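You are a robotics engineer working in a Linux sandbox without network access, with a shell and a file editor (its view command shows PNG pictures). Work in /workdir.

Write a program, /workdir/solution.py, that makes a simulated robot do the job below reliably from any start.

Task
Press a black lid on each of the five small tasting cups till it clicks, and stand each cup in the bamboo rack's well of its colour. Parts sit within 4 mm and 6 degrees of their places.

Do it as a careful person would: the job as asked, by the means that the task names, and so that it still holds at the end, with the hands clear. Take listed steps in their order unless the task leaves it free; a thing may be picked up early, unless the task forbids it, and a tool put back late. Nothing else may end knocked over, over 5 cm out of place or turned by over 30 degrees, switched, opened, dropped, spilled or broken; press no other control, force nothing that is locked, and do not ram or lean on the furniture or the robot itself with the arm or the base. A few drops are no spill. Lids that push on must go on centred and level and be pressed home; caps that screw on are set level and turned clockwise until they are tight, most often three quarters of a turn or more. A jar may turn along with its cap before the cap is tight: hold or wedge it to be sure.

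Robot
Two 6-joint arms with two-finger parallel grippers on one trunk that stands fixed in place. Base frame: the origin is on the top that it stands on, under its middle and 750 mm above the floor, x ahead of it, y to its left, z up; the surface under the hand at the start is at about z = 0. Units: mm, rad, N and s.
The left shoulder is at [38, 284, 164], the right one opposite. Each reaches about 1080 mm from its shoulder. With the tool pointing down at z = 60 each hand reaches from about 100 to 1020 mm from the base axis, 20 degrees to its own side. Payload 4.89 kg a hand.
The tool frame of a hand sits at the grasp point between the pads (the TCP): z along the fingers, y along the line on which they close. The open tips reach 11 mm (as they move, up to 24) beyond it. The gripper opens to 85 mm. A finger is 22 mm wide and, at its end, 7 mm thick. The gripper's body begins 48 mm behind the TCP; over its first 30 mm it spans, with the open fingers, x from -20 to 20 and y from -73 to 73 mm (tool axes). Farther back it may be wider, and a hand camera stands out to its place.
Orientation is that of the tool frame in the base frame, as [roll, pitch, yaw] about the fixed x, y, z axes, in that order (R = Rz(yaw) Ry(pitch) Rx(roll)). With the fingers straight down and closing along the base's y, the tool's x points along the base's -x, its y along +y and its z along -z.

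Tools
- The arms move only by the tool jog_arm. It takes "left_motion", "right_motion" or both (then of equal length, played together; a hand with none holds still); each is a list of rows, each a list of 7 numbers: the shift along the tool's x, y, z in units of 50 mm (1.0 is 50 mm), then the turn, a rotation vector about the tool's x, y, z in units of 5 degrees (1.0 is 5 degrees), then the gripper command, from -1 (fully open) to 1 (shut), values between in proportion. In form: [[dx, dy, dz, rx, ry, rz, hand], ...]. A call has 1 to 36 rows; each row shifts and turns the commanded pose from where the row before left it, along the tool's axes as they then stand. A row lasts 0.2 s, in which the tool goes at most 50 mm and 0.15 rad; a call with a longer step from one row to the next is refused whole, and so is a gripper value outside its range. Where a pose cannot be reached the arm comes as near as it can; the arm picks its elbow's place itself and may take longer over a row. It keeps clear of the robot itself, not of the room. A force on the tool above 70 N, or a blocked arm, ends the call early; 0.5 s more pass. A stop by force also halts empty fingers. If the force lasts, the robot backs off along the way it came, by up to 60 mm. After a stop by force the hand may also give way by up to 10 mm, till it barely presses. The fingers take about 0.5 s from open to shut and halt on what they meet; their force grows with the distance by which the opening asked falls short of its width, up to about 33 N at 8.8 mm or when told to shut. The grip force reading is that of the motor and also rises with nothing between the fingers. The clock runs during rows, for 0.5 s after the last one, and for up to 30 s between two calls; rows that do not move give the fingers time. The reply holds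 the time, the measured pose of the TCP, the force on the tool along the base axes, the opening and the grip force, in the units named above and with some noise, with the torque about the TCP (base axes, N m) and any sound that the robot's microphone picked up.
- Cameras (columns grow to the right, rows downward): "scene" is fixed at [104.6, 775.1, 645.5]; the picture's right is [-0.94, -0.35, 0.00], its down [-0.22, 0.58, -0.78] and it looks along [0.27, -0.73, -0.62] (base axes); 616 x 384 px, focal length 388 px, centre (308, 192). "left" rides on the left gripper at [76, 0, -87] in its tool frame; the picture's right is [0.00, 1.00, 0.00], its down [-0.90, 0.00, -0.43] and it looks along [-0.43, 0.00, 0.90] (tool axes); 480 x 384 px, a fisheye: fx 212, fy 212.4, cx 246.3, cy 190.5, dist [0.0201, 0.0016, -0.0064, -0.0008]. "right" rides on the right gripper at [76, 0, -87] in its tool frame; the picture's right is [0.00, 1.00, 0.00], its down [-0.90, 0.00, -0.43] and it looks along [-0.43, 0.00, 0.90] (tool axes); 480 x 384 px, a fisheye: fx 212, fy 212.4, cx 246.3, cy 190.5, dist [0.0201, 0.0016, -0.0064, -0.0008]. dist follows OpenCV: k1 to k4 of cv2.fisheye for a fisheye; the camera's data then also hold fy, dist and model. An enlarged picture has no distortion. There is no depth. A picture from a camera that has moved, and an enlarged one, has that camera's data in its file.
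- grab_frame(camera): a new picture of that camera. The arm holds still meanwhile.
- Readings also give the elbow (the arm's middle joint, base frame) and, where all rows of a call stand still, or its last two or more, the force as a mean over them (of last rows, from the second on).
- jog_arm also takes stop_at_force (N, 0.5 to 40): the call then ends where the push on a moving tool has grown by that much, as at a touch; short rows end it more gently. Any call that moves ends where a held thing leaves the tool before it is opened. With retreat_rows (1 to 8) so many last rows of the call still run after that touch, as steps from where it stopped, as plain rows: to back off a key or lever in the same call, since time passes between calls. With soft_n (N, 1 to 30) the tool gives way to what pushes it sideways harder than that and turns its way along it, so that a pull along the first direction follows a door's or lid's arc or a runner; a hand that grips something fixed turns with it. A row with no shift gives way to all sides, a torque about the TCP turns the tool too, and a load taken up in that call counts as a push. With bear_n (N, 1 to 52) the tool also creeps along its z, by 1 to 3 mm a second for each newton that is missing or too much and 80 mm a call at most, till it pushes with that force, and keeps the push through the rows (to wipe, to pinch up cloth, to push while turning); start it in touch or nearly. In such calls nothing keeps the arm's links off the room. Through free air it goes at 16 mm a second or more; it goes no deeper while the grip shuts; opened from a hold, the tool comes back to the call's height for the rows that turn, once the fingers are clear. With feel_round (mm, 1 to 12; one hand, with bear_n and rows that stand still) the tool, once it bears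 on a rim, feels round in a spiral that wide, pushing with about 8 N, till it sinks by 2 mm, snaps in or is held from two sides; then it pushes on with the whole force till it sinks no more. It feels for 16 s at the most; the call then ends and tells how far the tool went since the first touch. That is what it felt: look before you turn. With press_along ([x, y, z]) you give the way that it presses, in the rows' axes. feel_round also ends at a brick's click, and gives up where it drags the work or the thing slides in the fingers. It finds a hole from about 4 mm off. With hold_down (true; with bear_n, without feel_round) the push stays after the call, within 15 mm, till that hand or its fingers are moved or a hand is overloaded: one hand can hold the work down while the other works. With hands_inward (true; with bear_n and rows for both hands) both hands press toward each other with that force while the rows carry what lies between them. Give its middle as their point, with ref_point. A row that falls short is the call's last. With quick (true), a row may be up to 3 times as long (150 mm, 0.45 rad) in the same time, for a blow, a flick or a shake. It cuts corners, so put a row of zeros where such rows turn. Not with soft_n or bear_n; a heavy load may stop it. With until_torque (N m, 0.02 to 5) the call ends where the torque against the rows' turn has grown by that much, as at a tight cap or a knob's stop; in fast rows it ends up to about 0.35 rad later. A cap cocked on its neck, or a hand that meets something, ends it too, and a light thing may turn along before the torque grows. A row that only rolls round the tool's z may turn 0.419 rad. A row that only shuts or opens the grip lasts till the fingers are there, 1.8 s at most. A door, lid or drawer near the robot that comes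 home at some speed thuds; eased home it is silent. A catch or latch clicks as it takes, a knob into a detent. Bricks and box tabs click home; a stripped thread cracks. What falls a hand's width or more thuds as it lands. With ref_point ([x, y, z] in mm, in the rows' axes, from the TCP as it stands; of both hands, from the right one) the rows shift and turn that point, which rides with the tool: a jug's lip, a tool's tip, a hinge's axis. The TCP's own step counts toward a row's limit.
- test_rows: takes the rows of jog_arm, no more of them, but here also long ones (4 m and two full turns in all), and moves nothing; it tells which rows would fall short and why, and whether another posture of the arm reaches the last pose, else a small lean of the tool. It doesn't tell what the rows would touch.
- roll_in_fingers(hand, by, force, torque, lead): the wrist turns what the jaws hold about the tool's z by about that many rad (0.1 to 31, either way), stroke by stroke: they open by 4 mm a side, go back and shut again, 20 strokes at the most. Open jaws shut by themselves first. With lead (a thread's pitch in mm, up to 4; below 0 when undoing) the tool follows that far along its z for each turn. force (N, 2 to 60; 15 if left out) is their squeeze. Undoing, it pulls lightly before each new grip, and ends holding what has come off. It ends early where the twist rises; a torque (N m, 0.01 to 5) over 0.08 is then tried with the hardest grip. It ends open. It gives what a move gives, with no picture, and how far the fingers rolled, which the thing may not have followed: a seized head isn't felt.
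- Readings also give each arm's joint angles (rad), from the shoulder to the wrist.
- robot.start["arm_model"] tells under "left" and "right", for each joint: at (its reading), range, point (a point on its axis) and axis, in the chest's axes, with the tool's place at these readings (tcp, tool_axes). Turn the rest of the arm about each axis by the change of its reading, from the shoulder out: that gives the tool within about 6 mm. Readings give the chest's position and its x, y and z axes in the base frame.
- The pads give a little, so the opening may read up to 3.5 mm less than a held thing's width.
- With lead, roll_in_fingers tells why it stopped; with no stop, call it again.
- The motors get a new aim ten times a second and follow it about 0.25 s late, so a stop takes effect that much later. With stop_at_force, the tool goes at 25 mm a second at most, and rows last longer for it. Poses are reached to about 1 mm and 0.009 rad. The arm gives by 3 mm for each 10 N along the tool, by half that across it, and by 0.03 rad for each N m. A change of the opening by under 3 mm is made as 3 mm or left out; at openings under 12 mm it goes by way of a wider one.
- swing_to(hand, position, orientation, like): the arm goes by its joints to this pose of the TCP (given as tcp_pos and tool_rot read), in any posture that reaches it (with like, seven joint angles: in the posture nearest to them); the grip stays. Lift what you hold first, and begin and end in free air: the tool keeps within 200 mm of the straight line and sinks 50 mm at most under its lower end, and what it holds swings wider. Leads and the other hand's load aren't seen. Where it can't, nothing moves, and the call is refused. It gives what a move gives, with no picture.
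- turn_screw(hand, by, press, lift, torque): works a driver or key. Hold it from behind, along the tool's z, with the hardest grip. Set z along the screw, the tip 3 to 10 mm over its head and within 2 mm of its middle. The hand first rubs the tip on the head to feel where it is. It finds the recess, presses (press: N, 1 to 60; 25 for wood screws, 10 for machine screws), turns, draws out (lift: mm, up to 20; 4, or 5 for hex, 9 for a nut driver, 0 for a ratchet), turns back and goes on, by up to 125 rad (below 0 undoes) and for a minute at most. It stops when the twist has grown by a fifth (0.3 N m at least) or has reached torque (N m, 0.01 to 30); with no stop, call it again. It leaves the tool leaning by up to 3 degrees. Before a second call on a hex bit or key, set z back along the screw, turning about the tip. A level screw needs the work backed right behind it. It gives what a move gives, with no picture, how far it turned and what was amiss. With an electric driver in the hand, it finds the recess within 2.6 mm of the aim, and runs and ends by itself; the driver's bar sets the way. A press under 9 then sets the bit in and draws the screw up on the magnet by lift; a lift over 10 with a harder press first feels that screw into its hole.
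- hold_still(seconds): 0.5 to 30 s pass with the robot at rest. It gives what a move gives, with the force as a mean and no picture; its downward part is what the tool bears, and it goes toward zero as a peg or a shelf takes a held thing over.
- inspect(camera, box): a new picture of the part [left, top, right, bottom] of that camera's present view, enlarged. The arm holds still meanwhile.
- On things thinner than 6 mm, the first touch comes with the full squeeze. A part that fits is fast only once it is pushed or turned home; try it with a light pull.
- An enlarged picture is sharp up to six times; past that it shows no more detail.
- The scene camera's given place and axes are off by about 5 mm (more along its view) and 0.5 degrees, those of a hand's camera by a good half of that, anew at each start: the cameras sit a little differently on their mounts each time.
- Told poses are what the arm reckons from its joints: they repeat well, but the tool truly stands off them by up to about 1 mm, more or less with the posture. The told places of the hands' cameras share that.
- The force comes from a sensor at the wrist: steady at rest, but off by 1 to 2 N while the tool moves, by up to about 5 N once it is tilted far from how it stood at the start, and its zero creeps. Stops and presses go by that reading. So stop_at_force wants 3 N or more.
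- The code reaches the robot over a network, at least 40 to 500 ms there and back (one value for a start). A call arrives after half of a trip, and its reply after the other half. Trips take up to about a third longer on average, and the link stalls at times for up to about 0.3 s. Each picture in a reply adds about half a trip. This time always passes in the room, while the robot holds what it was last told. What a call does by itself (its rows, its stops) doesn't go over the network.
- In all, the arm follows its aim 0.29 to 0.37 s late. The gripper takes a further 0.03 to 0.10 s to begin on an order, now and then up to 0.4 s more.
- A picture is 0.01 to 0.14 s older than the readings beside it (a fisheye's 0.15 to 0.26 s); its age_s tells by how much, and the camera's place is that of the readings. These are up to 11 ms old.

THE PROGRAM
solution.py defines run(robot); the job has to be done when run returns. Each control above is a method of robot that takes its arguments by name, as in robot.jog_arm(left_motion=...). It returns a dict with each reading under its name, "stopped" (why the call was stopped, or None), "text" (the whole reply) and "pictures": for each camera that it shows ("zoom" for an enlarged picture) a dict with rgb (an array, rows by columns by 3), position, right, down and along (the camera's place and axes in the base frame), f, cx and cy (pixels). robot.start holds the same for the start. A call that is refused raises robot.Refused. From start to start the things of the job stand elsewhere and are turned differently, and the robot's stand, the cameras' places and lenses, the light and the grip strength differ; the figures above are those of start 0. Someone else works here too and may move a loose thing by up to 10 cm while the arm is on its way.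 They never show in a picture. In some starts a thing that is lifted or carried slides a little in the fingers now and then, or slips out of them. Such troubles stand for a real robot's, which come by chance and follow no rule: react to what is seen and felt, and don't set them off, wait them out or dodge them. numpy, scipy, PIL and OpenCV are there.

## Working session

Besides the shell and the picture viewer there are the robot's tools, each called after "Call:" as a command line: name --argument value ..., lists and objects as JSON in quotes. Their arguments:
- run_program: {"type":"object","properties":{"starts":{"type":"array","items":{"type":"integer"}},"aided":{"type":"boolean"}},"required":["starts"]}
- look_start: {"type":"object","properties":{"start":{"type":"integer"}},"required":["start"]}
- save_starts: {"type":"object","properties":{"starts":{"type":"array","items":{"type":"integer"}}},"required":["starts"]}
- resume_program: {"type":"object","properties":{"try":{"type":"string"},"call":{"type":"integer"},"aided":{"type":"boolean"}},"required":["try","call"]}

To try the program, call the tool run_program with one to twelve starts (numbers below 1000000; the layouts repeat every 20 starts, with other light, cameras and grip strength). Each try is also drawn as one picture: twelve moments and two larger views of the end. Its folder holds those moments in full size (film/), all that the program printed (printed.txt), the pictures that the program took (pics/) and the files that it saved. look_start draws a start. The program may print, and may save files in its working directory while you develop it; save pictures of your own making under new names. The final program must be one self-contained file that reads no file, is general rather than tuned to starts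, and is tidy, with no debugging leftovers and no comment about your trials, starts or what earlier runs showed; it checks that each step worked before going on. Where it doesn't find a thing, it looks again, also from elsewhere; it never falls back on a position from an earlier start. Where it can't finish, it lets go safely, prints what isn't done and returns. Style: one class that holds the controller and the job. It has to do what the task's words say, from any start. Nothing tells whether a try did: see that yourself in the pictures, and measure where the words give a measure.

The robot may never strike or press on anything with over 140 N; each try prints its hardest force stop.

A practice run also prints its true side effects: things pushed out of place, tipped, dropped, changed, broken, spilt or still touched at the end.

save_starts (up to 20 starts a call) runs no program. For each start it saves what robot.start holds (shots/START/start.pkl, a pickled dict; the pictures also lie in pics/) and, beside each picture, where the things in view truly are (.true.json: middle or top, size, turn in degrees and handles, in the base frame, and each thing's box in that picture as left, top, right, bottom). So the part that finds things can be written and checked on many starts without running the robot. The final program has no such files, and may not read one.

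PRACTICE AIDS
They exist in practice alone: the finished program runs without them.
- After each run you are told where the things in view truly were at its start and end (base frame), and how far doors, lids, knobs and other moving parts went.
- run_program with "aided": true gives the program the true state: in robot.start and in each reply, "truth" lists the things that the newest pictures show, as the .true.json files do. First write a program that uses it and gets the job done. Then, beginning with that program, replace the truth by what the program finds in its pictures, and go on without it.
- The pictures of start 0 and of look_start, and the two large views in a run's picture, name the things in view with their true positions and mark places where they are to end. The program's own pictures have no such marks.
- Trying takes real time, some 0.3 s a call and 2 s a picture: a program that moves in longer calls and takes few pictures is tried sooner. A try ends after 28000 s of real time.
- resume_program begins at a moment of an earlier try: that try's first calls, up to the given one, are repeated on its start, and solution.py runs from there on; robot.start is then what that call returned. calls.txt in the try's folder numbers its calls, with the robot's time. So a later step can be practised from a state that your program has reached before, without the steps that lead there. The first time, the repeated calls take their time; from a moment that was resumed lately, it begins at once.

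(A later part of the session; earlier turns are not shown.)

View /workdir/pics/a.png

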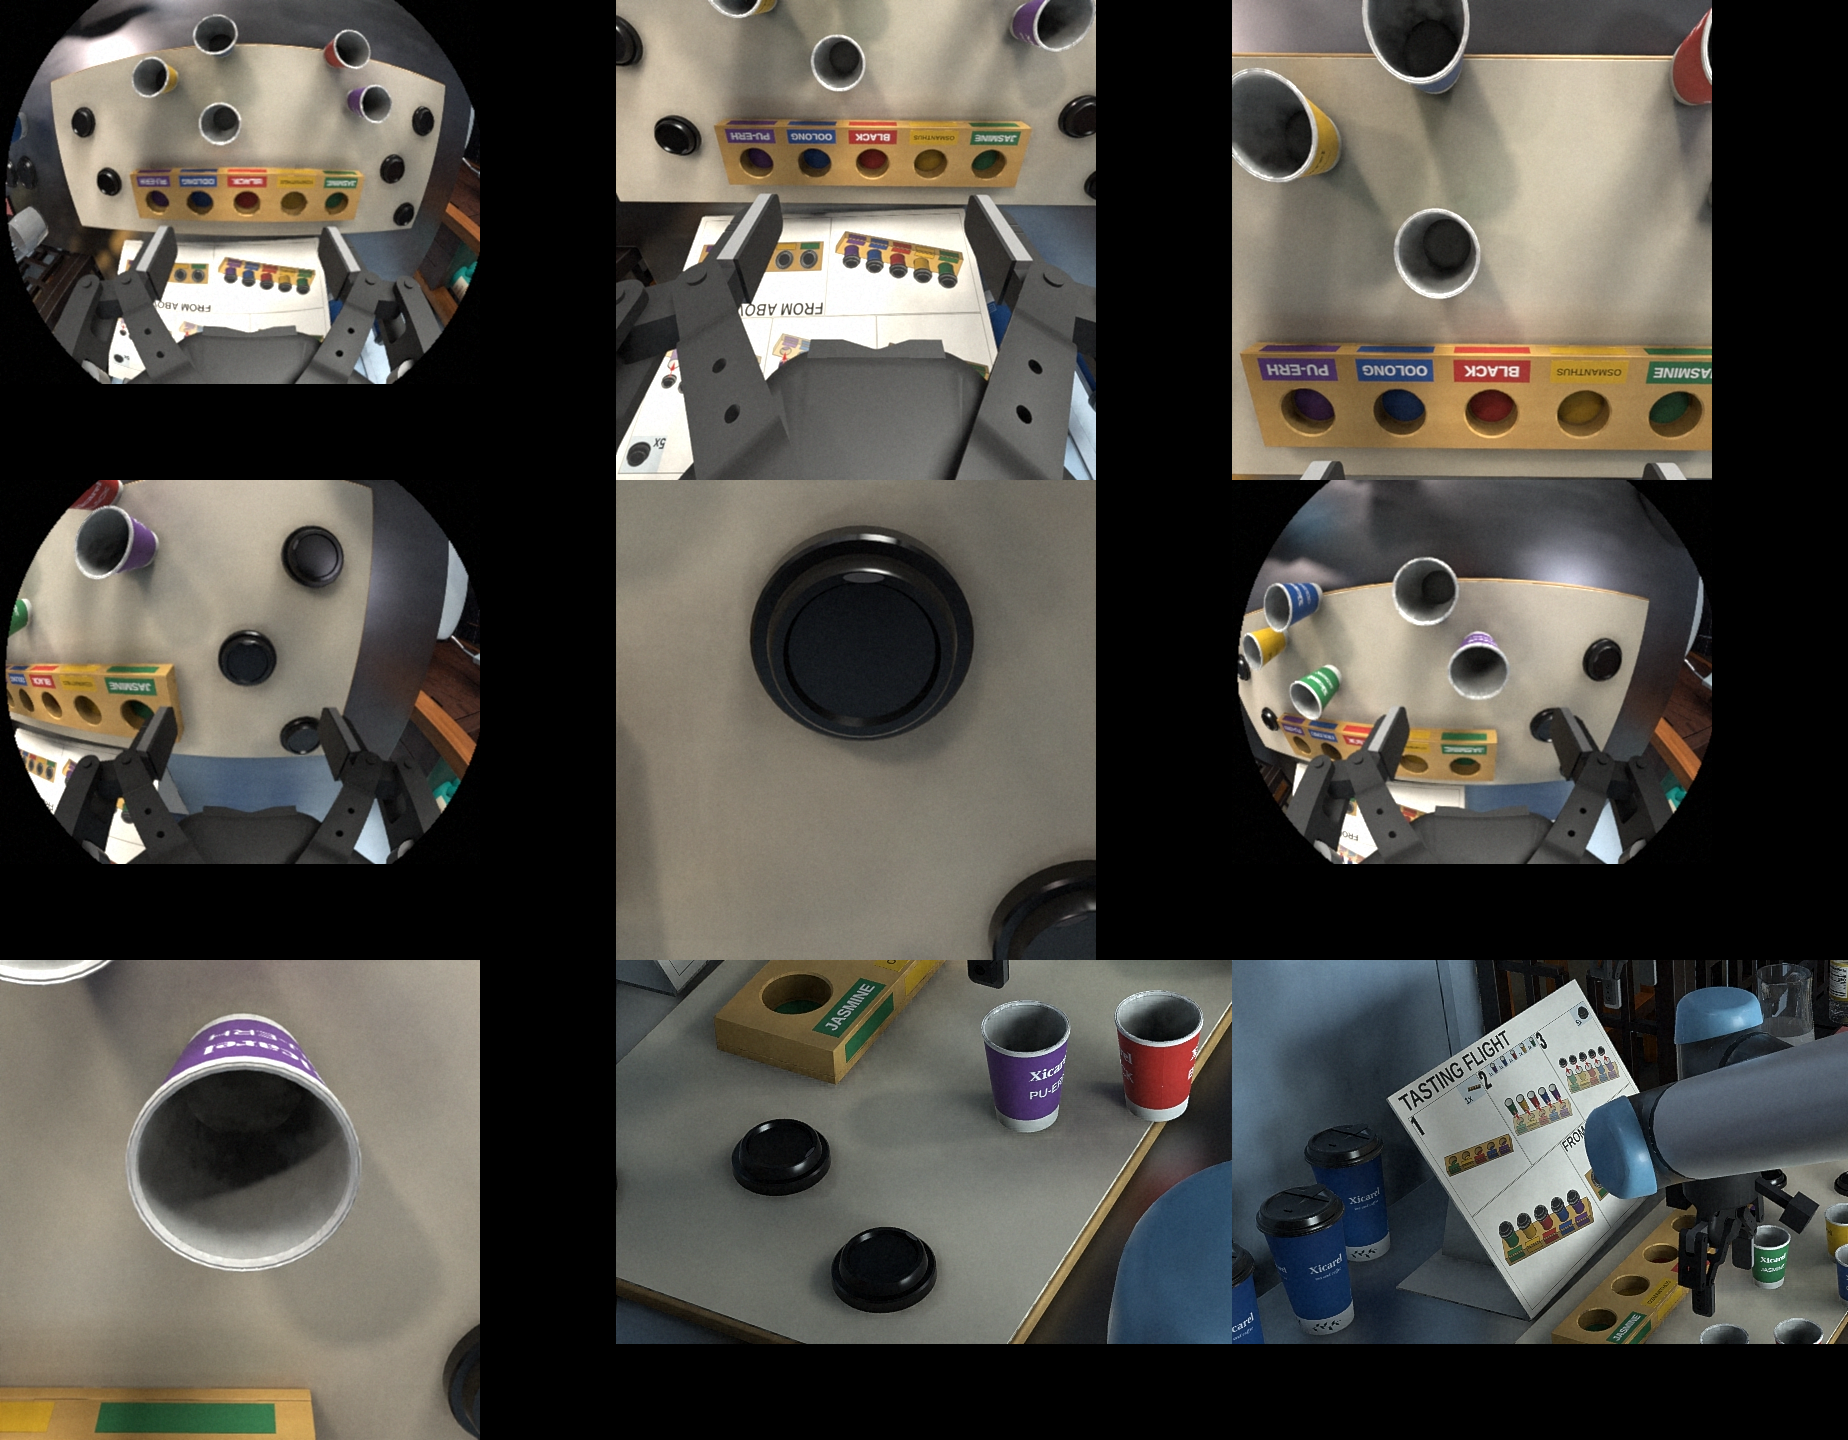

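View /workdir/runs/002_start1/film.png

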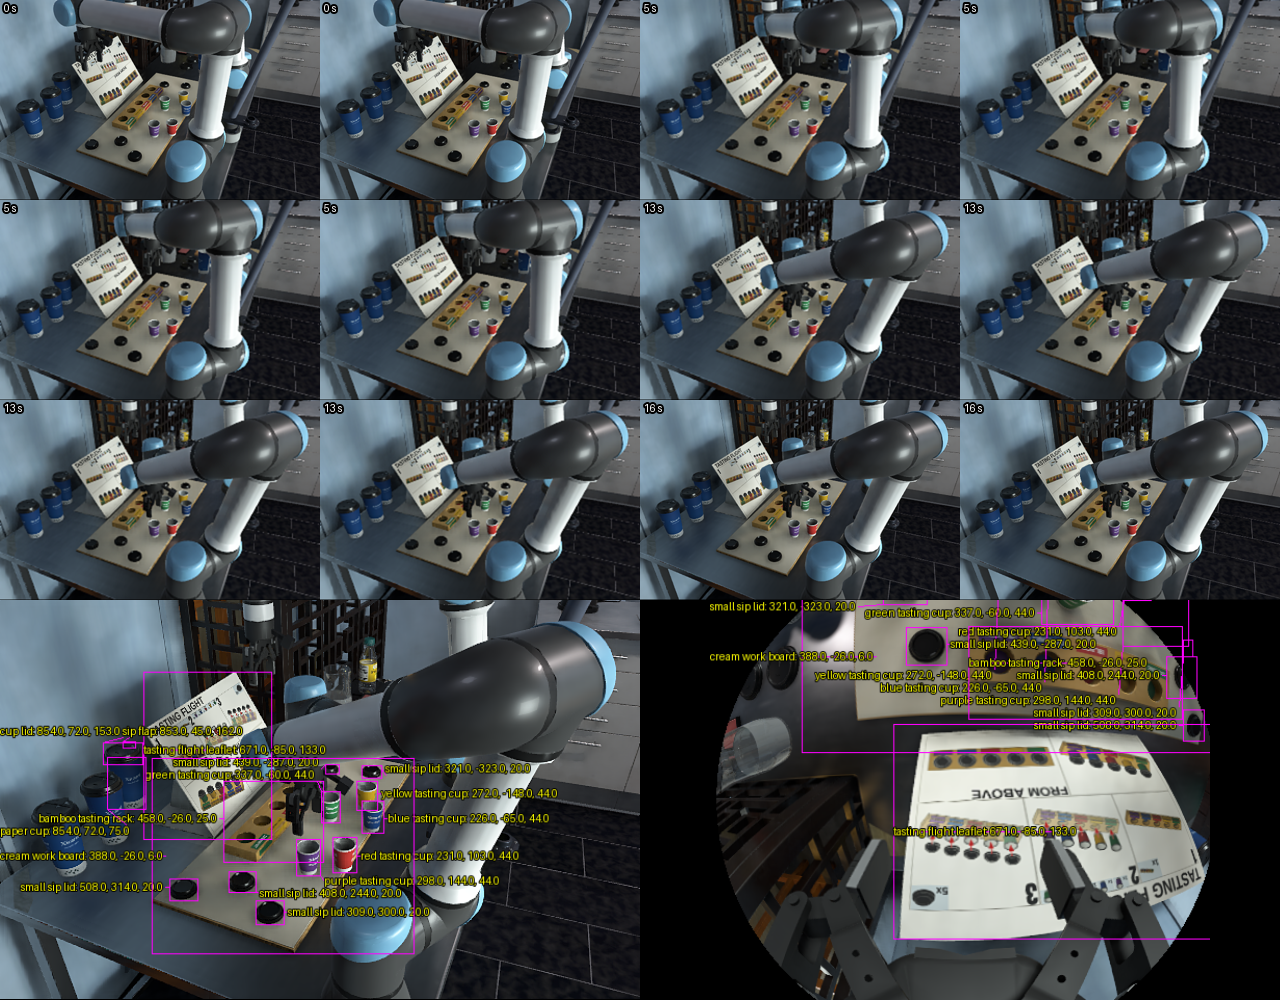

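```bash
cd /workdir; mkdir -p dev; cat > dev/base.py <<'EOF'
import numpy as np, pickle, cv2
from scipy.spatial.transform import Rotation as Rot
D=Rot.from_euler('xyz',[np.pi,0,np.pi])
def down(yaw=0,pitch=0): return Rot.from_euler('z',yaw,degrees=True)*D*Rot.from_euler('y',pitch,degrees=True)
class X:
    def __init__(s,robot):
        s.robot=robot; s.r=robot.start; s.g={'left':-1,'right':-1}; s.shots=[]
    def pose(s,h):
        return np.array(s.r[h+'_tcp_pos'],float), Rot.from_euler('xyz', s.r[h+'_tool_rot'])
    def show(s,h,tag=''):
        r=s.r
        extra=[l for l in r['text'].split('\n') if not l.startswith(('left','right','chest','time'))]
        print(tag,r['time'],r[h+'_tcp_pos'],r[h+'_tool_rot'],'F',r[h+'_contact_force'],'T',r[h+'_ft_torque'],'op',r[h+'_opening'],r[h+'_finger_force'],r['stopped'],extra,[ (k,r[k]) for k in r if 'sound' in k or 'hear' in k])
    def move(s,h,p=None,R=None,g=None,step=40,still=2,tag='',**kw):
        p0,R0=s.pose(h)
        R=R0 if R is None else R
        p=p0 if p is None else np.array(p,float)
        if g is not None: s.g[h]=g
        g=s.g[h]
        rv=(R0.inv()*R).as_rotvec()
        n=int(max(1,np.ceil(np.linalg.norm(p-p0)/step),np.ceil(np.linalg.norm(rv)/0.13)))
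        rows=[];Rc=R0
        for i in range(n):
            rows.append(list(Rc.inv().apply((p-p0)/n)/50)+list(rv/n/np.radians(5))+[g])
            Rc=Rc*Rot.from_rotvec(rv/n)
        rows+=[[0]*6+[g]]*still
        s.r=s.robot.jog_arm(**{h+'_motion':[[float(x) for x in w] for w in rows]},**kw)
        s.show(h,tag)
    def grip(s,h,w,tag='grip'):
        s.g[h]=1-2*w/85
        s.r=s.robot.jog_arm(**{h+'_motion':[[0]*6+[s.g[h]]]*4}); s.show(h,tag)
    def shot(s,cam,box=None,name=''):
        q=s.robot.grab_frame(camera=cam) if box is None else s.robot.inspect(camera=cam,box=[int(b) for b in box])
        p=list(q['pictures'].values())[0]; p['name']=name; p['read']={k:v for k,v in q.items() if k!='pictures'}
        s.shots.append(p); s.last=q
        pickle.dump(s.shots,open('shots.pkl','wb'))
        return p
    def truth(s,name):
        return [t for t in s.last.get('truth',[]) if name in t['name']]
def project(p,P):
    d=np.atleast_2d(P)-p['position']; x,y,z=d@p['right'],d@p['down'],d@p['along']
    if p.get('model')=='fisheye':
        r=np.hypot(x,y)+1e-9; t=np.arctan2(r,z); k=p['dist']; td=t*(1+k[0]*t**2+k[1]*t**4+k[2]*t**6+k[3]*t**8)
        return np.c_[p['cx']+p['f']*td*x/r,p['cy']+p['fy']*td*y/r]
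    return np.c_[p['cx']+p['f']*x/z,p['cy']+p['f']*y/z]
def boxat(p,P,half):
    u,v=project(p,P)[0]; return [u-half,v-half,u+half,v+half]
EOF
cat dev/base.py > solution.py; cat >> solution.py <<'EOF'
def run(robot):
    x=X(robot)
    x.move('right',[450,-300,330])
    x.move('left',[400,150,330],D)
    x.move('left',[430,-85,300],down(0,-20))
    p=x.shot('left')
    x.shot('left',boxat(p,[640,-180,90],45))
    x.shot('left',boxat(p,[640,10,90],45))
    x.shot('left',boxat(p,[700,-85,190],45))
    x.move('left',[400,100,300],D)
    x.move('left',[350,250,200],down(0,0))
    x.move('left',[300,270,120],down(0,0))
    p=x.shot('left')
    x.shot('left',boxat(p,[508,314,20],25))
    x.shot('left',boxat(p,[408,244,20],30))
    x.move('left',[300,270,200],down(0,0))
    x.move('left',[458,122,200],down(0,0))
    x.move('left',[500,122,150],down(0,0))
    p=x.shot('left')
    x.shot('left',boxat(p,[458,122,30],60))
    x.shot('left',boxat(p,[298,144,44],40))
EOF
```

```text
(no output)
```

Call:
run_program --starts '[1]' --aided true

```text
start 1: the program crashed; ended at 28 s after 19 calls; force stops 0; side effects: none; picture: runs/003_start1/film.png
truly, at the start (base frame, mm): green tasting cup middle [337.0, -60.0, 44.0], turned 131.0 degrees; yellow tasting cup middle [272.0, -148.0, 44.0], turned 27.0 degrees; red tasting cup middle [231.0, 103.0, 44.0], turned 30.0 degrees; blue tasting cup middle [226.0, -65.0, 44.0], turned 121.0 degrees; purple tasting cup middle [298.0, 144.0, 44.0], turned 162.0 degrees; small sip lid middle [408.0, 244.0, 20.0], turned -90.0 degrees; small sip lid middle [508.0, 314.0, 20.0], turned -65.0 degrees; small sip lid middle [321.0, -323.0, 20.0], turned -123.0 degrees; small sip lid middle [439.0, -287.0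, 20.0], turned 124.0 degrees; small sip lid middle [309.0, 300.0, 20.0], turned -21.0 degrees; tasting flight leaflet middle [671.0, -85.0, 133.0], turned -87.0 degrees; sip flap middle [791.0, 188.0, 162.0], turned to 0.0 degrees (shut 0.0, open 184.0); cup lid middle [789.0, 215.0, 153.0], turned 4.0 degrees; sip flap middle [798.0, 318.0, 162.0], turned to 0.0 degrees (shut 0.0, open 184.0); cup lid middle [794.0, 345.0, 153.0], turned 7.0 degrees; bamboo tasting rack middle [458.0, -26.0, 25.0], turned -90.0 degrees
truly, at the end (base frame, mm): green tasting cup middle [337.0, -60.0, 44.0], turned 131.0 degrees; yellow tasting cup middle [272.0, -148.0, 44.0], turned 27.0 degrees; red tasting cup middle [231.0, 103.0, 44.0], turned 30.0 degrees; blue tasting cup middle [226.0, -65.0, 44.0], turned 121.0 degrees; purple tasting cup middle [298.0, 144.0, 44.0], turned 162.0 degrees; small sip lid middle [408.0, 244.0, 20.0], turned -90.0 degrees; small sip lid middle [508.0, 314.0, 20.0], turned -65.0 degrees; small sip lid middle [321.0, -323.0, 20.0], turned -123.0 degrees; small sip lid middle [439.0, -287.0, 20.0], turned 124.0 degrees; small sip lid middle [309.0, 300.0, 20.0], turned -21.0 degrees; bamboo tasting rack middle [458.0, -26.0, 25.0], turned -90.0 degrees; cream work board middle [388.0, -26.0, 6.0], turned -90.0 degrees; tasting flight leaflet middle [671.0, -85.0, 133.0], turned -87.0 degrees; sip flap middle [791.0, 188.0, 162.0], turned to 0.0 degrees (shut 0.0, open 184.0); cup lid middle [789.0, 215.0, 153.0], turned 4.0 degrees; paper cup middle [789.0, 215.0, 75.0], turned 4.0 degrees
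truly, parts that move: sip flap turns from 0 (shut) to 184 (open) degrees: 0 at the start, 0 to 0 on the way, 0 at the end; sip flap turns from 0 (shut) to 184 (open) degrees: 0 at the start, 0 to 0 on the way, 0 at the end; sip flap turns from 0 (shut) to 184 (open) degrees: 0 at the start, 0 to 0 on the way, 0 at the end; sip flap turns from 0 (shut) to 184 (open) degrees: 0 at the start, 0 to 0 on the way, 0 at the end
 2.3 [450.1, -299.6, 329.8] [3.142, 0.0, -3.142] F [0.1, 0.6, -0.4] T [-0.07, 0.02, 0.01] op 85.2 0.1 None [] []
 4.7 [400.0, 150.2, 329.9] [3.14, 0.004, 3.14] F [-0.2, 0.2, -0.2] T [-0.03, -0.02, -0.01] op 85.2 0.1 None [] []
 7.4 [430.4, -85.2, 300.1] [-3.14, 0.345, -3.136] F [-0.7, 0.6, -0.8] T [-0.08, -0.15, -0.03] op 85.2 0.1 None [] []
 12.6 [400.5, 99.9, 300.1] [-3.142, 0.0, 3.14] F [0.1, -0.4, 0.0] T [0.06, 0.02, 0.0] op 85.2 0.1 None [] []
 15.2 [350.6, 249.9, 200.0] [-3.142, -0.002, 3.14] F [-0.2, -0.4, 0.5] T [0.06, -0.03, 0.0] op 85.2 0.0 None [] []
 17.3 [300.8, 270.5, 120.1] [3.14, -0.002, 3.14] F [-0.7, -0.6, 0.6] T [0.09, -0.09, 0.01] op 85.2 0.0 None [] []
 21.2 [298.6, 270.7, 199.6] [-3.142, 0.004, 3.14] F [0.3, 0.1, -0.6] T [-0.01, 0.04, 0.0] op 85.2 0.0 None [] []
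 23.9 [459.3, 121.6, 200.1] [-3.14, 0.001, -3.136] F [-0.7, -0.4, 0.2] T [0.05, -0.09, 0.0] op 85.2 0.0 None [] []
 25.9 [499.7, 122.4, 150.2] [-3.142, 0.0, 3.138] F [-0.8, -0.4, 0.3] T [0.06, -0.11, 0.0] op 85.2 0.0 None [] []
Traceback (most recent call last):
  File "solution.py", line 68, in run
    x.shot('left',boxat(p,[298,144,44],40))
    ~~~~~~^^^^^^^^^^^^^^^^^^^^^^^^^^^^^^^^^
  File "solution.py", line 33, in shot
    q=s.robot.grab_frame(camera=cam) if box is None else s.robot.inspect(camera=cam,box=[int(b) for b in box])
                                                         ~~~~~~~~~~~~~~~^^^^^^^^^^^^^^^^^^^^^^^^^^^^^^^^^^^^^^
Refused: -70 is not a number from 0 to 384
```

```bash
cd /workdir; cat > dev/mont.py <<'EOF'
import sys,glob
from PIL import Image
def mont(fs,out,cols=3,size=480):
    rows=(len(fs)+cols-1)//cols
    im=Image.new('RGB',(size*cols,size*rows))
    for j,f in enumerate(fs):
        a=Image.open(f) if isinstance(f,str) else Image.fromarray(f)
        s=size/max(a.size); a=a.resize((int(a.size[0]*s),int(a.size[1]*s)),Image.LANCZOS)
        im.paste(a,((j%cols)*size,(j//cols)*size))
    im.save(out)
if __name__=='__main__':
    run=sys.argv[1]; pat=sys.argv[2]; cols=int(sys.argv[3]); size=int(sys.argv[4])
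    fs=[f for f in sorted(glob.glob(f'/workdir/runs/{run}*/pics/*{pat}*.png')) if not f.split('/')[-1].startswith('000')]
    if len(sys.argv)>5: fs=eval('fs['+sys.argv[5]+']')
    print([f.split('/')[-1] for f in fs]); mont(fs,'/workdir/pics/a.png',cols,size)
EOF
python3 dev/mont.py 003 zoom 3 480; ls runs/003_start1
```

```text
['006_zoom.png', '007_zoom.png', '008_zoom.png', '015_zoom.png', '016_zoom.png', '022_zoom.png']
calls.txt
film
film.png
pics
printed.txt
shots.pkl
solution.py
```

View /workdir/pics/a.png

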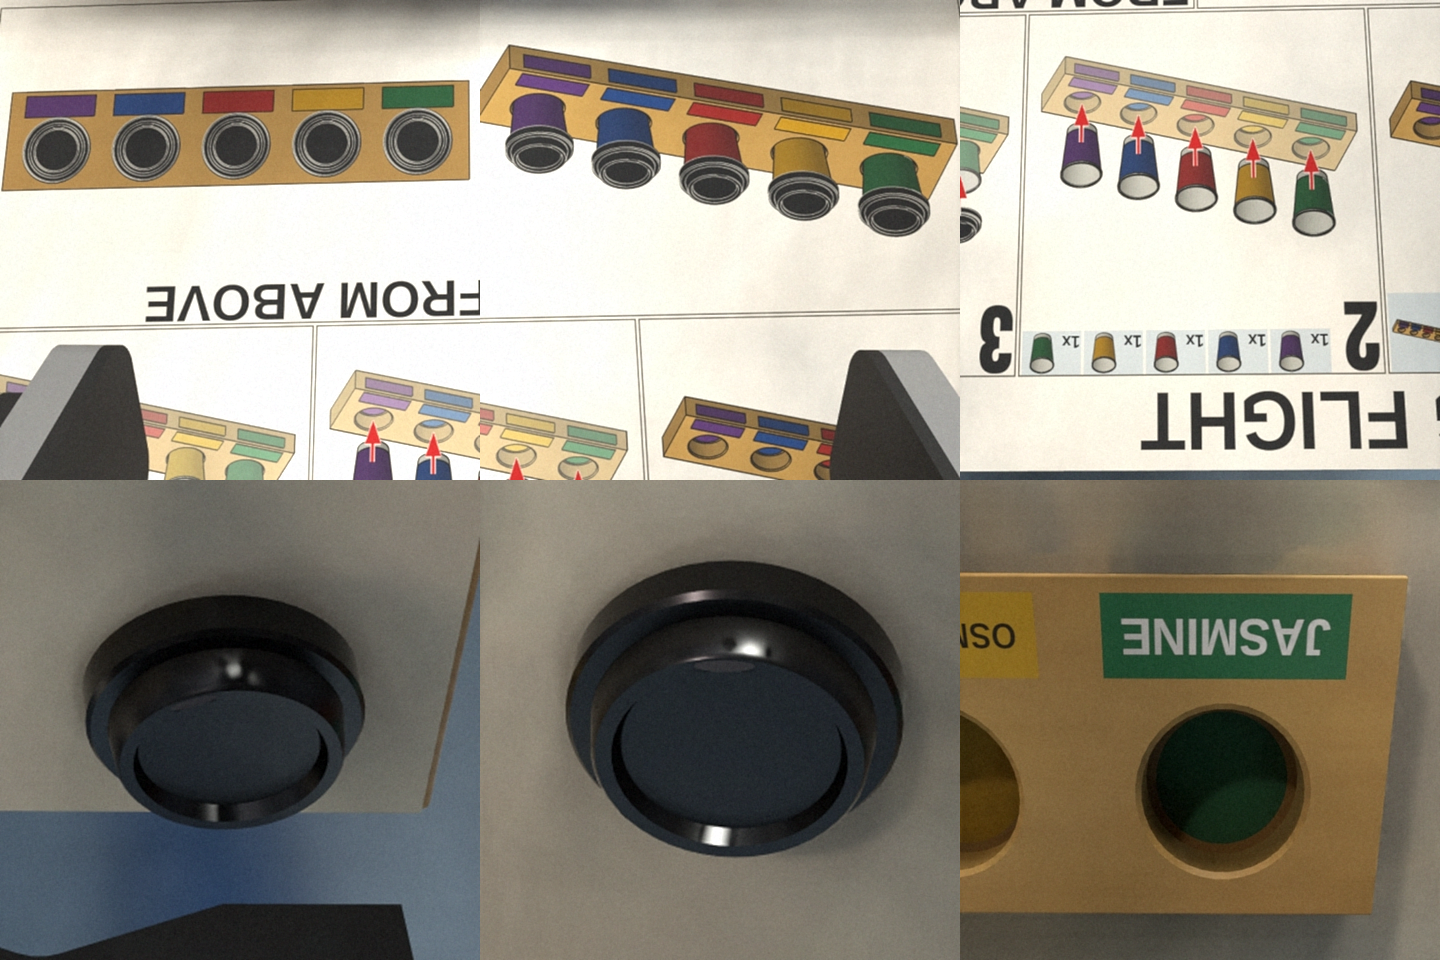

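```bash
cd /workdir; cat dev/base.py > solution.py; cat >> solution.py <<'EOF'
def run(robot):
    x=X(robot); h='left'
    x.move('right',[450,-300,330])
    x.move(h,[400,250,300],D)
    x.move(h,[350,50,200],D)
    for w in (85,70,58,45,0):
        x.grip(h,w)
        x.move(h,[370,60,42],D); x.move(h,[370,60,42],D)
        x.move(h,[370,60,15],D,step=1,stop_at_force=3,tag='touch',still=0)
        x.move(h,x.pose(h)[0]+[0,0,0],D,tag='rest',still=3)
        x.move(h,[370,60,50],D)
    x.move(h,[370,60,130],D)
    x.grip(h,72)
    x.move(h,[408,244,130],D)
    x.move(h,[408,244,45],D)
    x.move(h,[408,244,33.5],D,step=5)
    for w in (62,58,55,):
        x.grip(h,w)
    p=x.shot(h); x.shot(h,boxat(p,[408,244,20],80))
    x.move(h,[408,244,115],D)
    p=x.shot(h); print(x.truth('sip lid'))
    x.move(h,[298,144,115],D)
    x.move(h,[298,144,103],D)
    x.shot(h,boxat(x.shot(h),[298,144,76],80))
    for z in range(100,80,-1):
        x.move(h,[298,144,z],D,tag='z%d'%z)
        if x.r[h+'_contact_force'][2]>45 or 'click' in x.r['text']: break
    print(x.r['text'])
    x.shot(h,boxat(x.shot(h),[298,144,76],80)); print(x.truth('sip lid'),x.truth('purple'))
    x.move(h,[298,144,140],D)
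    x.shot(h); print(x.truth('sip lid'),x.truth('purple'))
    x.shot('scene',boxat(x.shot('scene'),[298,144,100],40))
EOF
```

```text
(no output)
```

Call:
run_program --starts '[1]' --aided true

```text
start 1: the program ran to its end; ended at 140 s after 75 calls; force stops 0; side effects: flight lid is still touched; picture: runs/004_start1/film.png
truly, at the start (base frame, mm): green tasting cup middle [337.0, -60.0, 44.0], turned 131.0 degrees; yellow tasting cup middle [272.0, -148.0, 44.0], turned 27.0 degrees; red tasting cup middle [231.0, 103.0, 44.0], turned 30.0 degrees; blue tasting cup middle [226.0, -65.0, 44.0], turned 121.0 degrees; purple tasting cup middle [298.0, 144.0, 44.0], turned 162.0 degrees; small sip lid middle [408.0, 244.0, 20.0], turned -90.0 degrees; small sip lid middle [508.0, 314.0, 20.0], turned -65.0 degrees; small sip lid middle [321.0, -323.0, 20.0], turned -123.0 degrees; small sip lid middle [439.0, -287.0, 20.0], turned 124.0 degrees; small sip lid middle [309.0, 300.0, 20.0], turned -21.0 degrees; tasting flight leaflet middle [671.0, -85.0, 133.0], turned -87.0 degrees; sip flap middle [791.0, 188.0, 162.0], turned to 0.0 degrees (shut 0.0, open 184.0); cup lid middle [789.0, 215.0, 153.0], turned 4.0 degrees; sip flap middle [798.0, 318.0, 162.0], turned to 0.0 degrees (shut 0.0, open 184.0); cup lid middle [794.0, 345.0, 153.0], turned 7.0 degrees; bamboo tasting rack middle [458.0, -26.0, 25.0], turned -90.0 degrees
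truly, at the end (base frame, mm): green tasting cup middle [337.0, -60.0, 44.0], turned 131.0 degrees; yellow tasting cup middle [272.0, -148.0, 44.0], turned 27.0 degrees; red tasting cup middle [231.0, 103.0, 44.0], turned 30.0 degrees; blue tasting cup middle [226.0, -65.0, 44.0], turned 121.0 degrees; purple tasting cup middle [298.0, 144.0, 44.0], turned 161.0 degrees; small sip lid middle [296.0, 145.0, 133.0], turned -90.0 degrees; small sip lid middle [508.0, 314.0, 20.0], turned -65.0 degrees; small sip lid middle [321.0, -323.0, 20.0], turned -123.0 degrees; small sip lid middle [439.0, -287.0, 20.0], turned 124.0 degrees; small sip lid middle [309.0, 300.0, 20.0], turned -21.0 degrees; cream work board middle [388.0, -26.0, 6.0], turned -90.0 degrees; bamboo tasting rack middle [458.0, -26.0, 25.0], turned -90.0 degrees; tasting flight leaflet middle [671.0, -85.0, 133.0], turned -87.0 degrees; paper cup middle [290.0, -570.0, 75.0], turned -105.0 degrees; sip flap middle [388.0, -588.0, 18.0], turned to 0.0 degrees (shut 0.0, open 184.0); cup lid middle [844.0, -263.0, 153.0], turned -1.0 degrees
truly, parts that move: sip flap turns from 0 (shut) to 184 (open) degrees: 0 at the start, 0 to 0 on the way, 0 at the end; sip flap turns from 0 (shut) to 184 (open) degrees: 0 at the start, 0 to 0 on the way, 0 at the end; sip flap turns from 0 (shut) to 184 (open) degrees: 0 at the start, 0 to 0 on the way, 0 at the end
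que: [0.07, 0.03, 0.0]
left_opening: 57.7
left_finger_force: 17.2
left_joint angles: [0.482, -0.122, 0.0, 2.428, 2.304, 1.569, 0.482]
left_elbow: [11.0, 437.9, 586.2]
right_tcp_pos: [449.8, -299.9, 329.8]
right_tool_rot: [3.142, 0.0, -3.142]
right_contact_force: [0.1, 0.5, -0.1]
right_mean force: [0.08, 0.49, 0.02]
right_ft_torque: [-0.06, 0.03, 0.0]
right_opening: 85.2
right_finger_force: 0.1
right_joint angles: [-0.037, -0.253, 0.0, 1.834, 1.58, 1.571, -0.037]
right_elbow: [-45.9, -409.0, 575.0]
left joints allow a turn about the tool's z of: [3.491, -2.443]
chest position: [-0.2, 0.1, 164.0]
chest axes: [[1.0, 0.0, 0.0001], [0.0, 1.0, 0.0001], [-0.0001, -0.0001, 1.0]]
[{'name': 'small sip lid', 'centre': [298.0, 144.0, 78.0], 'size': [58.0, 58.0, 15.0], 'yaw': -90.0, 'tilt': 0, 'foot_top_z': [71.0, 86.0]}, {'name': 'small sip lid', 'centre': [508.0, 314.0, 20.0], 'size': [58.0, 58.0, 15.0], 'yaw': -65.0, 'tilt': 0, 'foot_top_z': [12.0, 27.0]}, {'name': 'small sip lid', 'centre': [321.0, -323.0, 20.0], 'size': [58.0, 58.0, 15.0], 'yaw': -123.0, 'tilt': 0, 'foot_top_z': [12.0, 27.0]}, {'name': 'small sip lid', 'centre': [439.0, -287.0, 20.0], 'size': [58.0, 58.0, 15.0], 'yaw': 124.0, 'tilt': 0, 'foot_top_z': [12.0, 27.0]}, {'name': 'small sip lid', 'centre': [309.0, 300.0, 20.0], 'size': [58.0, 58.0, 15.0], 'yaw': -21.0, 'tilt': 0, 'foot_top_z': [12.0, 27.0]}] [{'name': 'purple tasting cup', 'centre': [298.0, 144.0, 44.0], 'size': [52.0, 52.0, 64.0], 'yaw': 161.0, 'tilt': 0, 'foot_top_z': [11.0, 76.0]}]
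 137.5 [296.9, 144.6, 135.5] [3.136, 0.004, -3.14] F [0.2, -0.5, -0.7] T [0.08, 0.04, -0.01] op 57.7 16.9 None [] []
[{'name': 'small sip lid', 'centre': [296.0, 145.0, 133.0], 'size': [58.0, 58.0, 15.0], 'yaw': -90.0, 'tilt': 0, 'foot_top_z': [125.0, 141.0]}, {'name': 'small sip lid', 'centre': [508.0, 314.0, 20.0], 'size': [58.0, 58.0, 15.0], 'yaw': -65.0, 'tilt': 0, 'foot_top_z': [12.0, 27.0]}, {'name': 'small sip lid', 'centre': [321.0, -323.0, 20.0], 'size': [58.0, 58.0, 15.0], 'yaw': -123.0, 'tilt': 0, 'foot_top_z': [12.0, 27.0]}, {'name': 'small sip lid', 'centre': [439.0, -287.0, 20.0], 'size': [58.0, 58.0, 15.0], 'yaw': 124.0, 'tilt': 0, 'foot_top_z': [12.0, 27.0]}, {'name': 'small sip lid', 'centre': [309.0, 300.0, 20.0], 'size': [58.0, 58.0, 15.0], 'yaw': -21.0, 'tilt': 0, 'foot_top_z': [12.0, 27.0]}] [{'name': 'purple tasting cup', 'centre': [298.0, 144.0, 44.0], 'size': [52.0, 52.0, 64.0], 'yaw': 161.0, 'tilt': 0, 'foot_top_z': [12.0, 76.0]}]
```

```bash
cd /workdir; grep -E "^(touch|rest|grip|z[0-9]| 1[0-9][0-9]\.| [6-9][0-9]\.)" runs/004_start1/printed.txt | cut -c1-230 | sed 's/None \[\] \[\]//'; python3 dev/mont.py 004 zoom 4 400
```

```text
grip 9.3 [350.3, 50.1, 200.2] [-3.14, -0.004, -3.141] F [0.7, 0.4, -0.1] T [-0.05, 0.1, 0.0] op 85.2 0.1 
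touch 18.8 [370.3, 59.6, 23.1] [3.141, 0.002, 3.14] F [-0.4, -0.2, 0.5] T [0.06, -0.07, 0.0] op 85.2 0.2 stopped in row 23 (left hand): the force on the tool changed by as much as was asked; the commanded pose now lies on the row'
rest 20.7 [370.3, 59.6, 23.1] [-3.14, 0.004, 3.141] F [-0.8, 0.2, 0.1] T [0.01, -0.09, 0.01] op 85.2 0.0 
grip 24.6 [369.8, 60.1, 50.0] [3.142, -0.009, -3.136] F [0.3, -0.5, -0.4] T [0.08, 0.05, -0.01] op 70.4 0.0 
touch 32.5 [369.9, 59.6, 28.6] [-3.142, 0.003, -3.138] F [-0.3, 0.1, 1.2] T [0.06, -0.05, 0.0] op 70.4 0.3 stopped in row 17 (left hand): the force on the tool changed by as much as was asked; the commanded pose now lies on the ro
rest 34.4 [369.9, 59.6, 28.6] [-3.142, 0.003, -3.14] F [-0.4, -0.1, 0.8] T [0.1, -0.06, -0.01] op 70.4 0.1 
grip 38.2 [370.6, 60.1, 49.8] [-3.138, -0.005, 3.136] F [-0.6, -0.5, 0.1] T [0.06, -0.09, -0.02] op 58.3 0.0 
touch 45.0 [370.8, 60.2, 31.9] [3.14, -0.005, -3.138] F [-0.9, 0.1, 1.4] T [0.02, -0.11, 0.0] op 58.3 0.0 stopped in row 12 (left hand): the force on the tool changed by as much as was asked; the commanded pose now lies on the row
rest 46.9 [370.8, 60.2, 31.9] [3.14, -0.005, 3.136] F [-0.9, -0.1, 0.9] T [0.0, -0.12, 0.0] op 58.3 0.1 
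grip 50.8 [369.3, 60.4, 49.6] [-3.139, 0.005, 3.142] F [-0.7, 0.2, -0.2] T [-0.03, -0.09, 0.0] op 45.3 0.0 
touch 57.2 [370.5, 60.5, 34.4] [3.14, -0.007, -3.142] F [0.3, 0.7, 0.4] T [-0.09, 0.05, 0.0] op 45.3 0.1 stopped in row 10 (left hand): the force on the tool changed by as much as was asked; the commanded pose now lies on the row'
rest 59.1 [370.4, 60.5, 34.4] [3.136, 0.002, 3.142] F [-0.1, 0.2, 0.0] T [-0.04, -0.02, 0.0] op 45.3 0.2 
 60.8 [370.4, 59.9, 49.8] [-3.14, 0.005, -3.142] F [-0.6, 0.4, -0.5] T [-0.06, -0.09, -0.01] op 45.3 0.1 
grip 62.9 [370.4, 59.9, 49.6] [-3.14, 0.005, -3.142] F [-0.4, 0.3, -0.3] T [-0.05, -0.05, -0.01] op 0.0 28.9 
 64.7 [369.0, 60.4, 42.2] [-3.136, -0.003, -3.142] F [-0.6, -0.1, 0.1] T [0.01, -0.09, 0.0] op 0.0 28.9 
 66.4 [370.5, 59.5, 42.3] [3.136, 0.002, -3.142] F [-1.0, 0.7, 0.1] T [-0.11, -0.13, 0.0] op 0.0 28.7 
touch 68.9 [370.5, 59.4, 36.3] [3.136, 0.002, -3.142] F [-0.3, -0.6, 0.9] T [0.07, -0.04, 0.0] op 0.0 28.8 stopped in row 8 (left hand): the force on the tool changed by as much as was asked; the commanded pose now lies on the row
rest 70.9 [370.6, 59.5, 36.4] [-3.135, -0.002, 3.141] F [-0.6, -0.3, 0.9] T [0.05, -0.11, 0.0] op 0.0 28.8 
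 72.6 [370.1, 60.3, 50.0] [3.14, -0.005, 3.141] F [-0.7, -0.7, 0.5] T [0.1, -0.09, -0.02] op 0.0 28.9 
 74.7 [369.7, 59.9, 130.0] [3.138, 0.005, 3.141] F [-0.4, -0.2, 0.4] T [0.03, -0.05, -0.02] op 0.0 28.9 
grip 77.2 [369.7, 59.9, 129.8] [3.138, 0.005, 3.141] F [-1.0, -0.3, 0.3] T [0.04, -0.15, -0.02] op 72.5 0.0 
 79.7 [407.4, 243.6, 130.0] [-3.138, -0.002, -3.141] F [-0.6, -1.2, 0.3] T [0.16, -0.09, 0.0] op 72.5 0.0 
 81.9 [407.9, 244.2, 45.0] [-3.142, 0.001, -3.142] F [-1.0, -0.6, 1.2] T [0.08, -0.15, 0.01] op 72.5 0.1 
 84.0 [408.3, 244.2, 33.8] [-3.142, 0.001, -3.142] F [-0.5, 0.0, 0.6] T [0.0, -0.06, 0.0] op 72.5 0.0 
grip 86.2 [408.3, 244.2, 33.8] [-3.142, 0.001, -3.142] F [-0.4, 0.1, 0.3] T [0.0, -0.05, 0.01] op 62.3 0.0 
grip 88.1 [408.3, 244.2, 33.8] [-3.142, 0.001, -3.142] F [-0.5, -0.1, 0.5] T [0.02, -0.07, 0.0] op 58.3 0.1 
grip 90.0 [408.3, 244.2, 33.9] [3.14, 0.001, -3.142] F [-0.5, 0.0, 0.8] T [0.04, -0.05, 0.0] op 58.0 17.2 
 93.5 [407.1, 243.8, 114.8] [-3.142, 0.001, -3.142] F [0.0, 0.1, 0.1] T [0.0, 0.0, -0.01] op 58.0 18.5 
 96.5 [299.2, 143.2, 114.8] [-3.14, -0.003, -3.14] F [0.0, 0.1, 0.7] T [-0.01, 0.02, -0.01] op 58.0 18.3 
 98.2 [297.5, 143.9, 103.5] [-3.14, -0.003, -3.14] F [0.0, -0.6, 0.1] T [0.09, 0.01, 0.01] op 58.0 18.0 
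z100 101.3 [298.2, 144.7, 100.3] [3.14, 0.005, -3.14] F [-0.4, -1.7, 0.4] T [0.24, -0.06, 0.0] op 58.0 18.0 
z99 103.1 [298.1, 143.4, 98.4] [-3.14, -0.004, -3.14] F [-0.6, -0.4, 0.6] T [0.05, -0.07, -0.01] op 58.0 18.3 
z98 104.8 [297.5, 144.2, 98.5] [3.14, 0.005, -3.14] F [-0.1, -0.3, 0.1] T [0.04, 0.0, 0.0] op 58.0 17.5 
z97 106.6 [298.6, 143.8, 96.2] [-3.14, -0.004, 3.135] F [-0.5, -0.2, 0.9] T [0.03, -0.07, 0.0] op 58.0 17.8 
z96 108.3 [298.0, 144.9, 96.4] [3.14, 0.005, -3.14] F [-0.4, -0.5, 0.6] T [0.06, -0.06, -0.01] op 58.0 18.4 
z95 110.1 [297.8, 143.5, 95.3] [-3.14, -0.003, -3.14] F [-0.5, -0.6, -0.2] T [0.08, -0.06, 0.01] op 58.0 18.3 
z94 111.8 [298.4, 143.7, 93.6] [-3.14, -0.003, -3.14] F [-0.8, 0.4, 0.5] T [-0.07, -0.12, 0.0] op 58.0 18.0 
z93 113.5 [297.7, 144.7, 93.7] [3.14, 0.005, 3.135] F [0.0, -0.6, 0.9] T [0.07, 0.02, 0.0] op 58.0 18.1 
z92 115.3 [298.6, 143.6, 93.0] [-3.14, -0.002, -3.14] F [-1.0, 0.1, 3.9] T [0.06, -0.11, 0.0] op 58.0 18.0 
z91 117.0 [298.1, 143.4, 92.7] [3.14, 0.0, -3.14] F [-0.6, -0.1, 10.0] T [-0.03, -0.12, -0.01] op 58.0 18.4 
z90 118.7 [298.4, 144.0, 91.9] [-3.142, 0.004, -3.14] F [-0.6, 0.2, 13.0] T [-0.01, -0.08, 0.0] op 58.0 18.2 
z89 120.5 [298.4, 143.7, 89.3] [-3.142, 0.005, -3.14] F [-0.3, 0.2, 13.3] T [-0.01, -0.02, 0.0] op 58.0 19.1 
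z88 122.2 [298.1, 144.0, 88.4] [3.14, -0.001, -3.14] F [-0.4, -0.5, 13.1] T [0.05, -0.06, 0.01] op 58.0 18.9 
z87 123.9 [298.0, 144.3, 86.6] [-3.138, -0.003, 3.135] F [-0.5, -0.8, 12.6] T [0.07, -0.08, 0.0] op 58.0 17.6 
z86 125.6 [298.0, 144.0, 85.4] [3.14, -0.002, -3.14] F [-0.4, -0.1, 12.0] T [0.04, -0.05, 0.0] op 58.0 17.2 
z85 127.3 [298.0, 143.8, 85.3] [-3.141, 0.001, -3.14] F [-0.3, -0.4, 12.0] T [0.08, -0.02, 0.01] op 58.0 18.1 
z84 129.1 [297.9, 143.4, 84.1] [-3.141, 0.001, -3.14] F [-0.2, -0.5, 12.1] T [0.1, -0.03, 0.01] op 58.0 17.8 
z83 130.8 [297.4, 144.0, 82.9] [-3.14, 0.001, -3.14] F [0.0, -0.3, 12.0] T [0.0, -0.03, 0.01] op 57.7 17.7 
z82 132.5 [298.1, 144.3, 81.5] [3.14, -0.005, 3.134] F [-0.5, -0.4, 12.7] T [0.05, -0.01, 0.01] op 57.7 17.4 
z81 134.2 [298.1, 144.1, 81.2] [-3.142, -0.002, -3.14] F [0.0, -0.4, 12.9] T [0.07, 0.03, 0.0] op 57.7 17.2 
 137.5 [296.9, 144.6, 135.5] [3.136, 0.004, -3.14] F [0.2, -0.5, -0.7] T [0.08, 0.04, -0.01] op 57.7 16.9 
['057_zoom.png', '065_zoom.png', '092_zoom.png', '096_zoom.png']
```

View /workdir/pics/a.png

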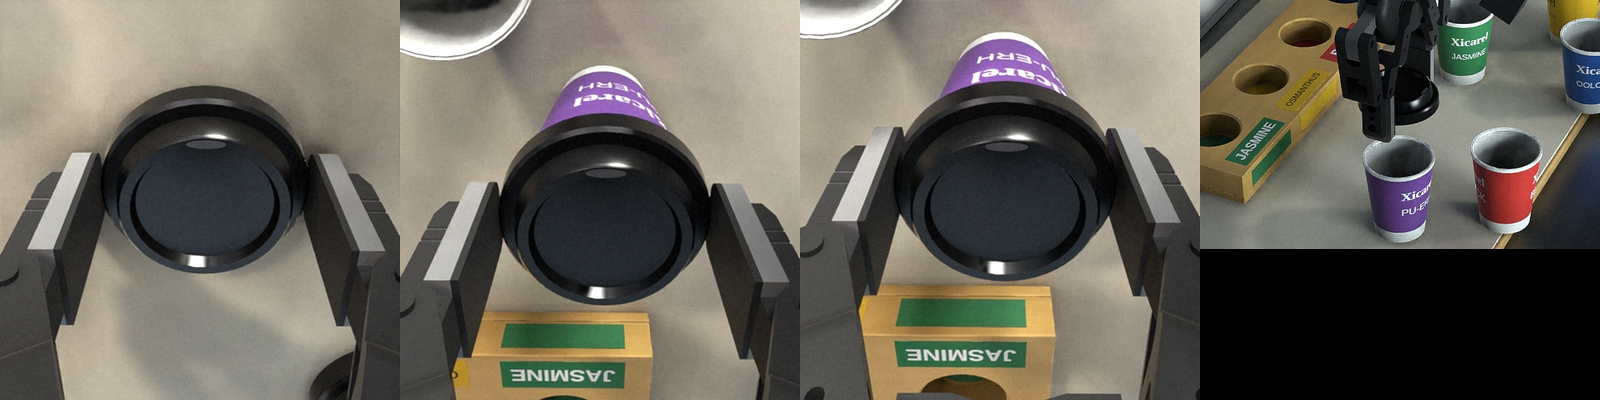

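```bash
cd /workdir; grep -E "^touch" runs/004_start1/printed.txt | head -1 | cut -c120-600
python3 - <<'EOF'
s=open('/workdir/dev/base.py').read()
s=s.replace("s.shots=[]\n","s.shots=[]; s.cmd={h:s.pose(h) for h in ('left','right')}\n",1)
s=s.replace("        p0,R0=s.pose(h)\n        R=R0","        p0,R0=s.cmd[h]\n        R=R0")
s=s.replace("        s.show(h,tag)\n    def grip","        s.cmd[h]=s.pose(h) if s.r['stopped'] else (p,R)\n        s.show(h,tag)\n    def grip")
s=s.replace("""        print(tag,r['time'],r[h+'_tcp_pos'],r[h+'_tool_rot'],'F',r[h+'_contact_force'],'T',r[h+'_ft_torque'],'op',r[h+'_opening'],r[h+'_finger_force'],r['stopped'],extra,[ (k,r[k]) for k in r if 'sound' in k or 'hear' in k])""",
"""        p,R=s.pose(h); c,C=s.cmd[h]
        print(tag,r['time'],r[h+'_tcp_pos'],'err',np.round(p-c,1),np.round((R*C.inv()).as_rotvec()*1000).astype(int),'F',r[h+'_contact_force'],'op',r[h+'_opening'],r[h+'_finger_force'],(r['stopped'] or '')[:20],[e for e in extra if not e.startswith('stopped')] or '',[ (k,r[k]) for k in r if 'sound' in k or 'hear' in k] or '')""")
s=s.replace("    def truth(s,name):\n        return [t for t in s.last.get('truth',[]) if name in t['name']]","    def truth(s,name,near=None):\n        return [(t['name'][:6],t['centre'],t.get('tilt'),t.get('foot_top_z')) for t in s.last.get('truth',[]) if name in t['name'] and (near is None or np.hypot(t['centre'][0]-near[0],t['centre'][1]-near[1])<40)]")
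open('/workdir/dev/base.py','w').write(s)
EOF
cat dev/base.py > solution.py; cat >> solution.py <<'EOF'
def run(robot):
    x=X(robot); h='left'
    x.move('right',[450,-300,330])
    x.move(h,[400,250,300],D)
    for lid,cup,w,off,well in (((408,244),(298,144),0,(0,0),-174),((309,300),(337,-60),36,(2,0),122)):
        x.grip(h,72)
        x.move(h,[*lid,130],D)
        x.move(h,[*lid,45],D)
        x.move(h,[*lid,33.5],D,step=5)
        x.grip(h,55)
        x.move(h,[*lid,115],D)
        c=np.array(cup)+off
        x.move(h,[*c,115],D)
        x.move(h,[*c,103],D)
        x.move(h,[*c,88],D,step=1,stop_at_force=3,tag='touch',still=0)
        x.grip(h,70)
        x.shot(h,boxat(x.shot(h),[*cup,76],80)); print(x.truth('',cup))
        x.move(h,[*cup,125],D)
        x.grip(h,w)
        x.move(h,[*cup,114],D)
        x.move(h,[*cup,100],D,step=1,stop_at_force=3,tag='touch',still=0)
        z=x.cmd[h][0][2]
        for k in range(1,18):
            x.move(h,[*cup,z-k],D,tag='z%d'%k)
            if x.r[h+'_contact_force'][2]>45: break
            if 'click' in x.r['text']: print(x.r['text'][-300:]); break
        x.shot(h,boxat(x.shot(h),[*cup,76],80)); print(x.truth('',cup))
        x.move(h,[*cup,130],D)
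        x.grip(h,72)
        x.shot(h,boxat(x.shot(h),[*cup,76],50)); print(x.truth('',cup))
        x.move(h,[*cup,130],down(-90))
        x.move(h,[*cup,85],down(-90),step=10)
        x.grip(h,55)
        x.move(h,[*cup,175],down(-90))
        x.shot(h,boxat(x.shot(h),[*cup,160],80)); print(x.truth('',cup))
        wl=(467,well)
        x.move(h,[*wl,175],down(-90))
        x.move(h,[*wl,116],down(-90))
        x.shot(h,boxat(x.shot(h),[*wl,50],50)); print(x.truth('',wl))
        x.move(h,[*wl,80],down(-90),step=2,stop_at_force=3,tag='touch',still=0)
        x.grip(h,70)
        x.move(h,[*wl,175],down(-90))
        x.shot(h); print(x.truth('',wl))
        x.move(h,[350,100,175],D)
EOF
```

```text
 23 (left hand): the force on the tool changed by as much as was asked; the commanded pose now lies on the row's line, as far along as the tool got ["stopped in row 23 (left hand): the force on the tool changed by as much as was asked; the commanded pose now lies on the row's line, as far along as the tool got"] []
```

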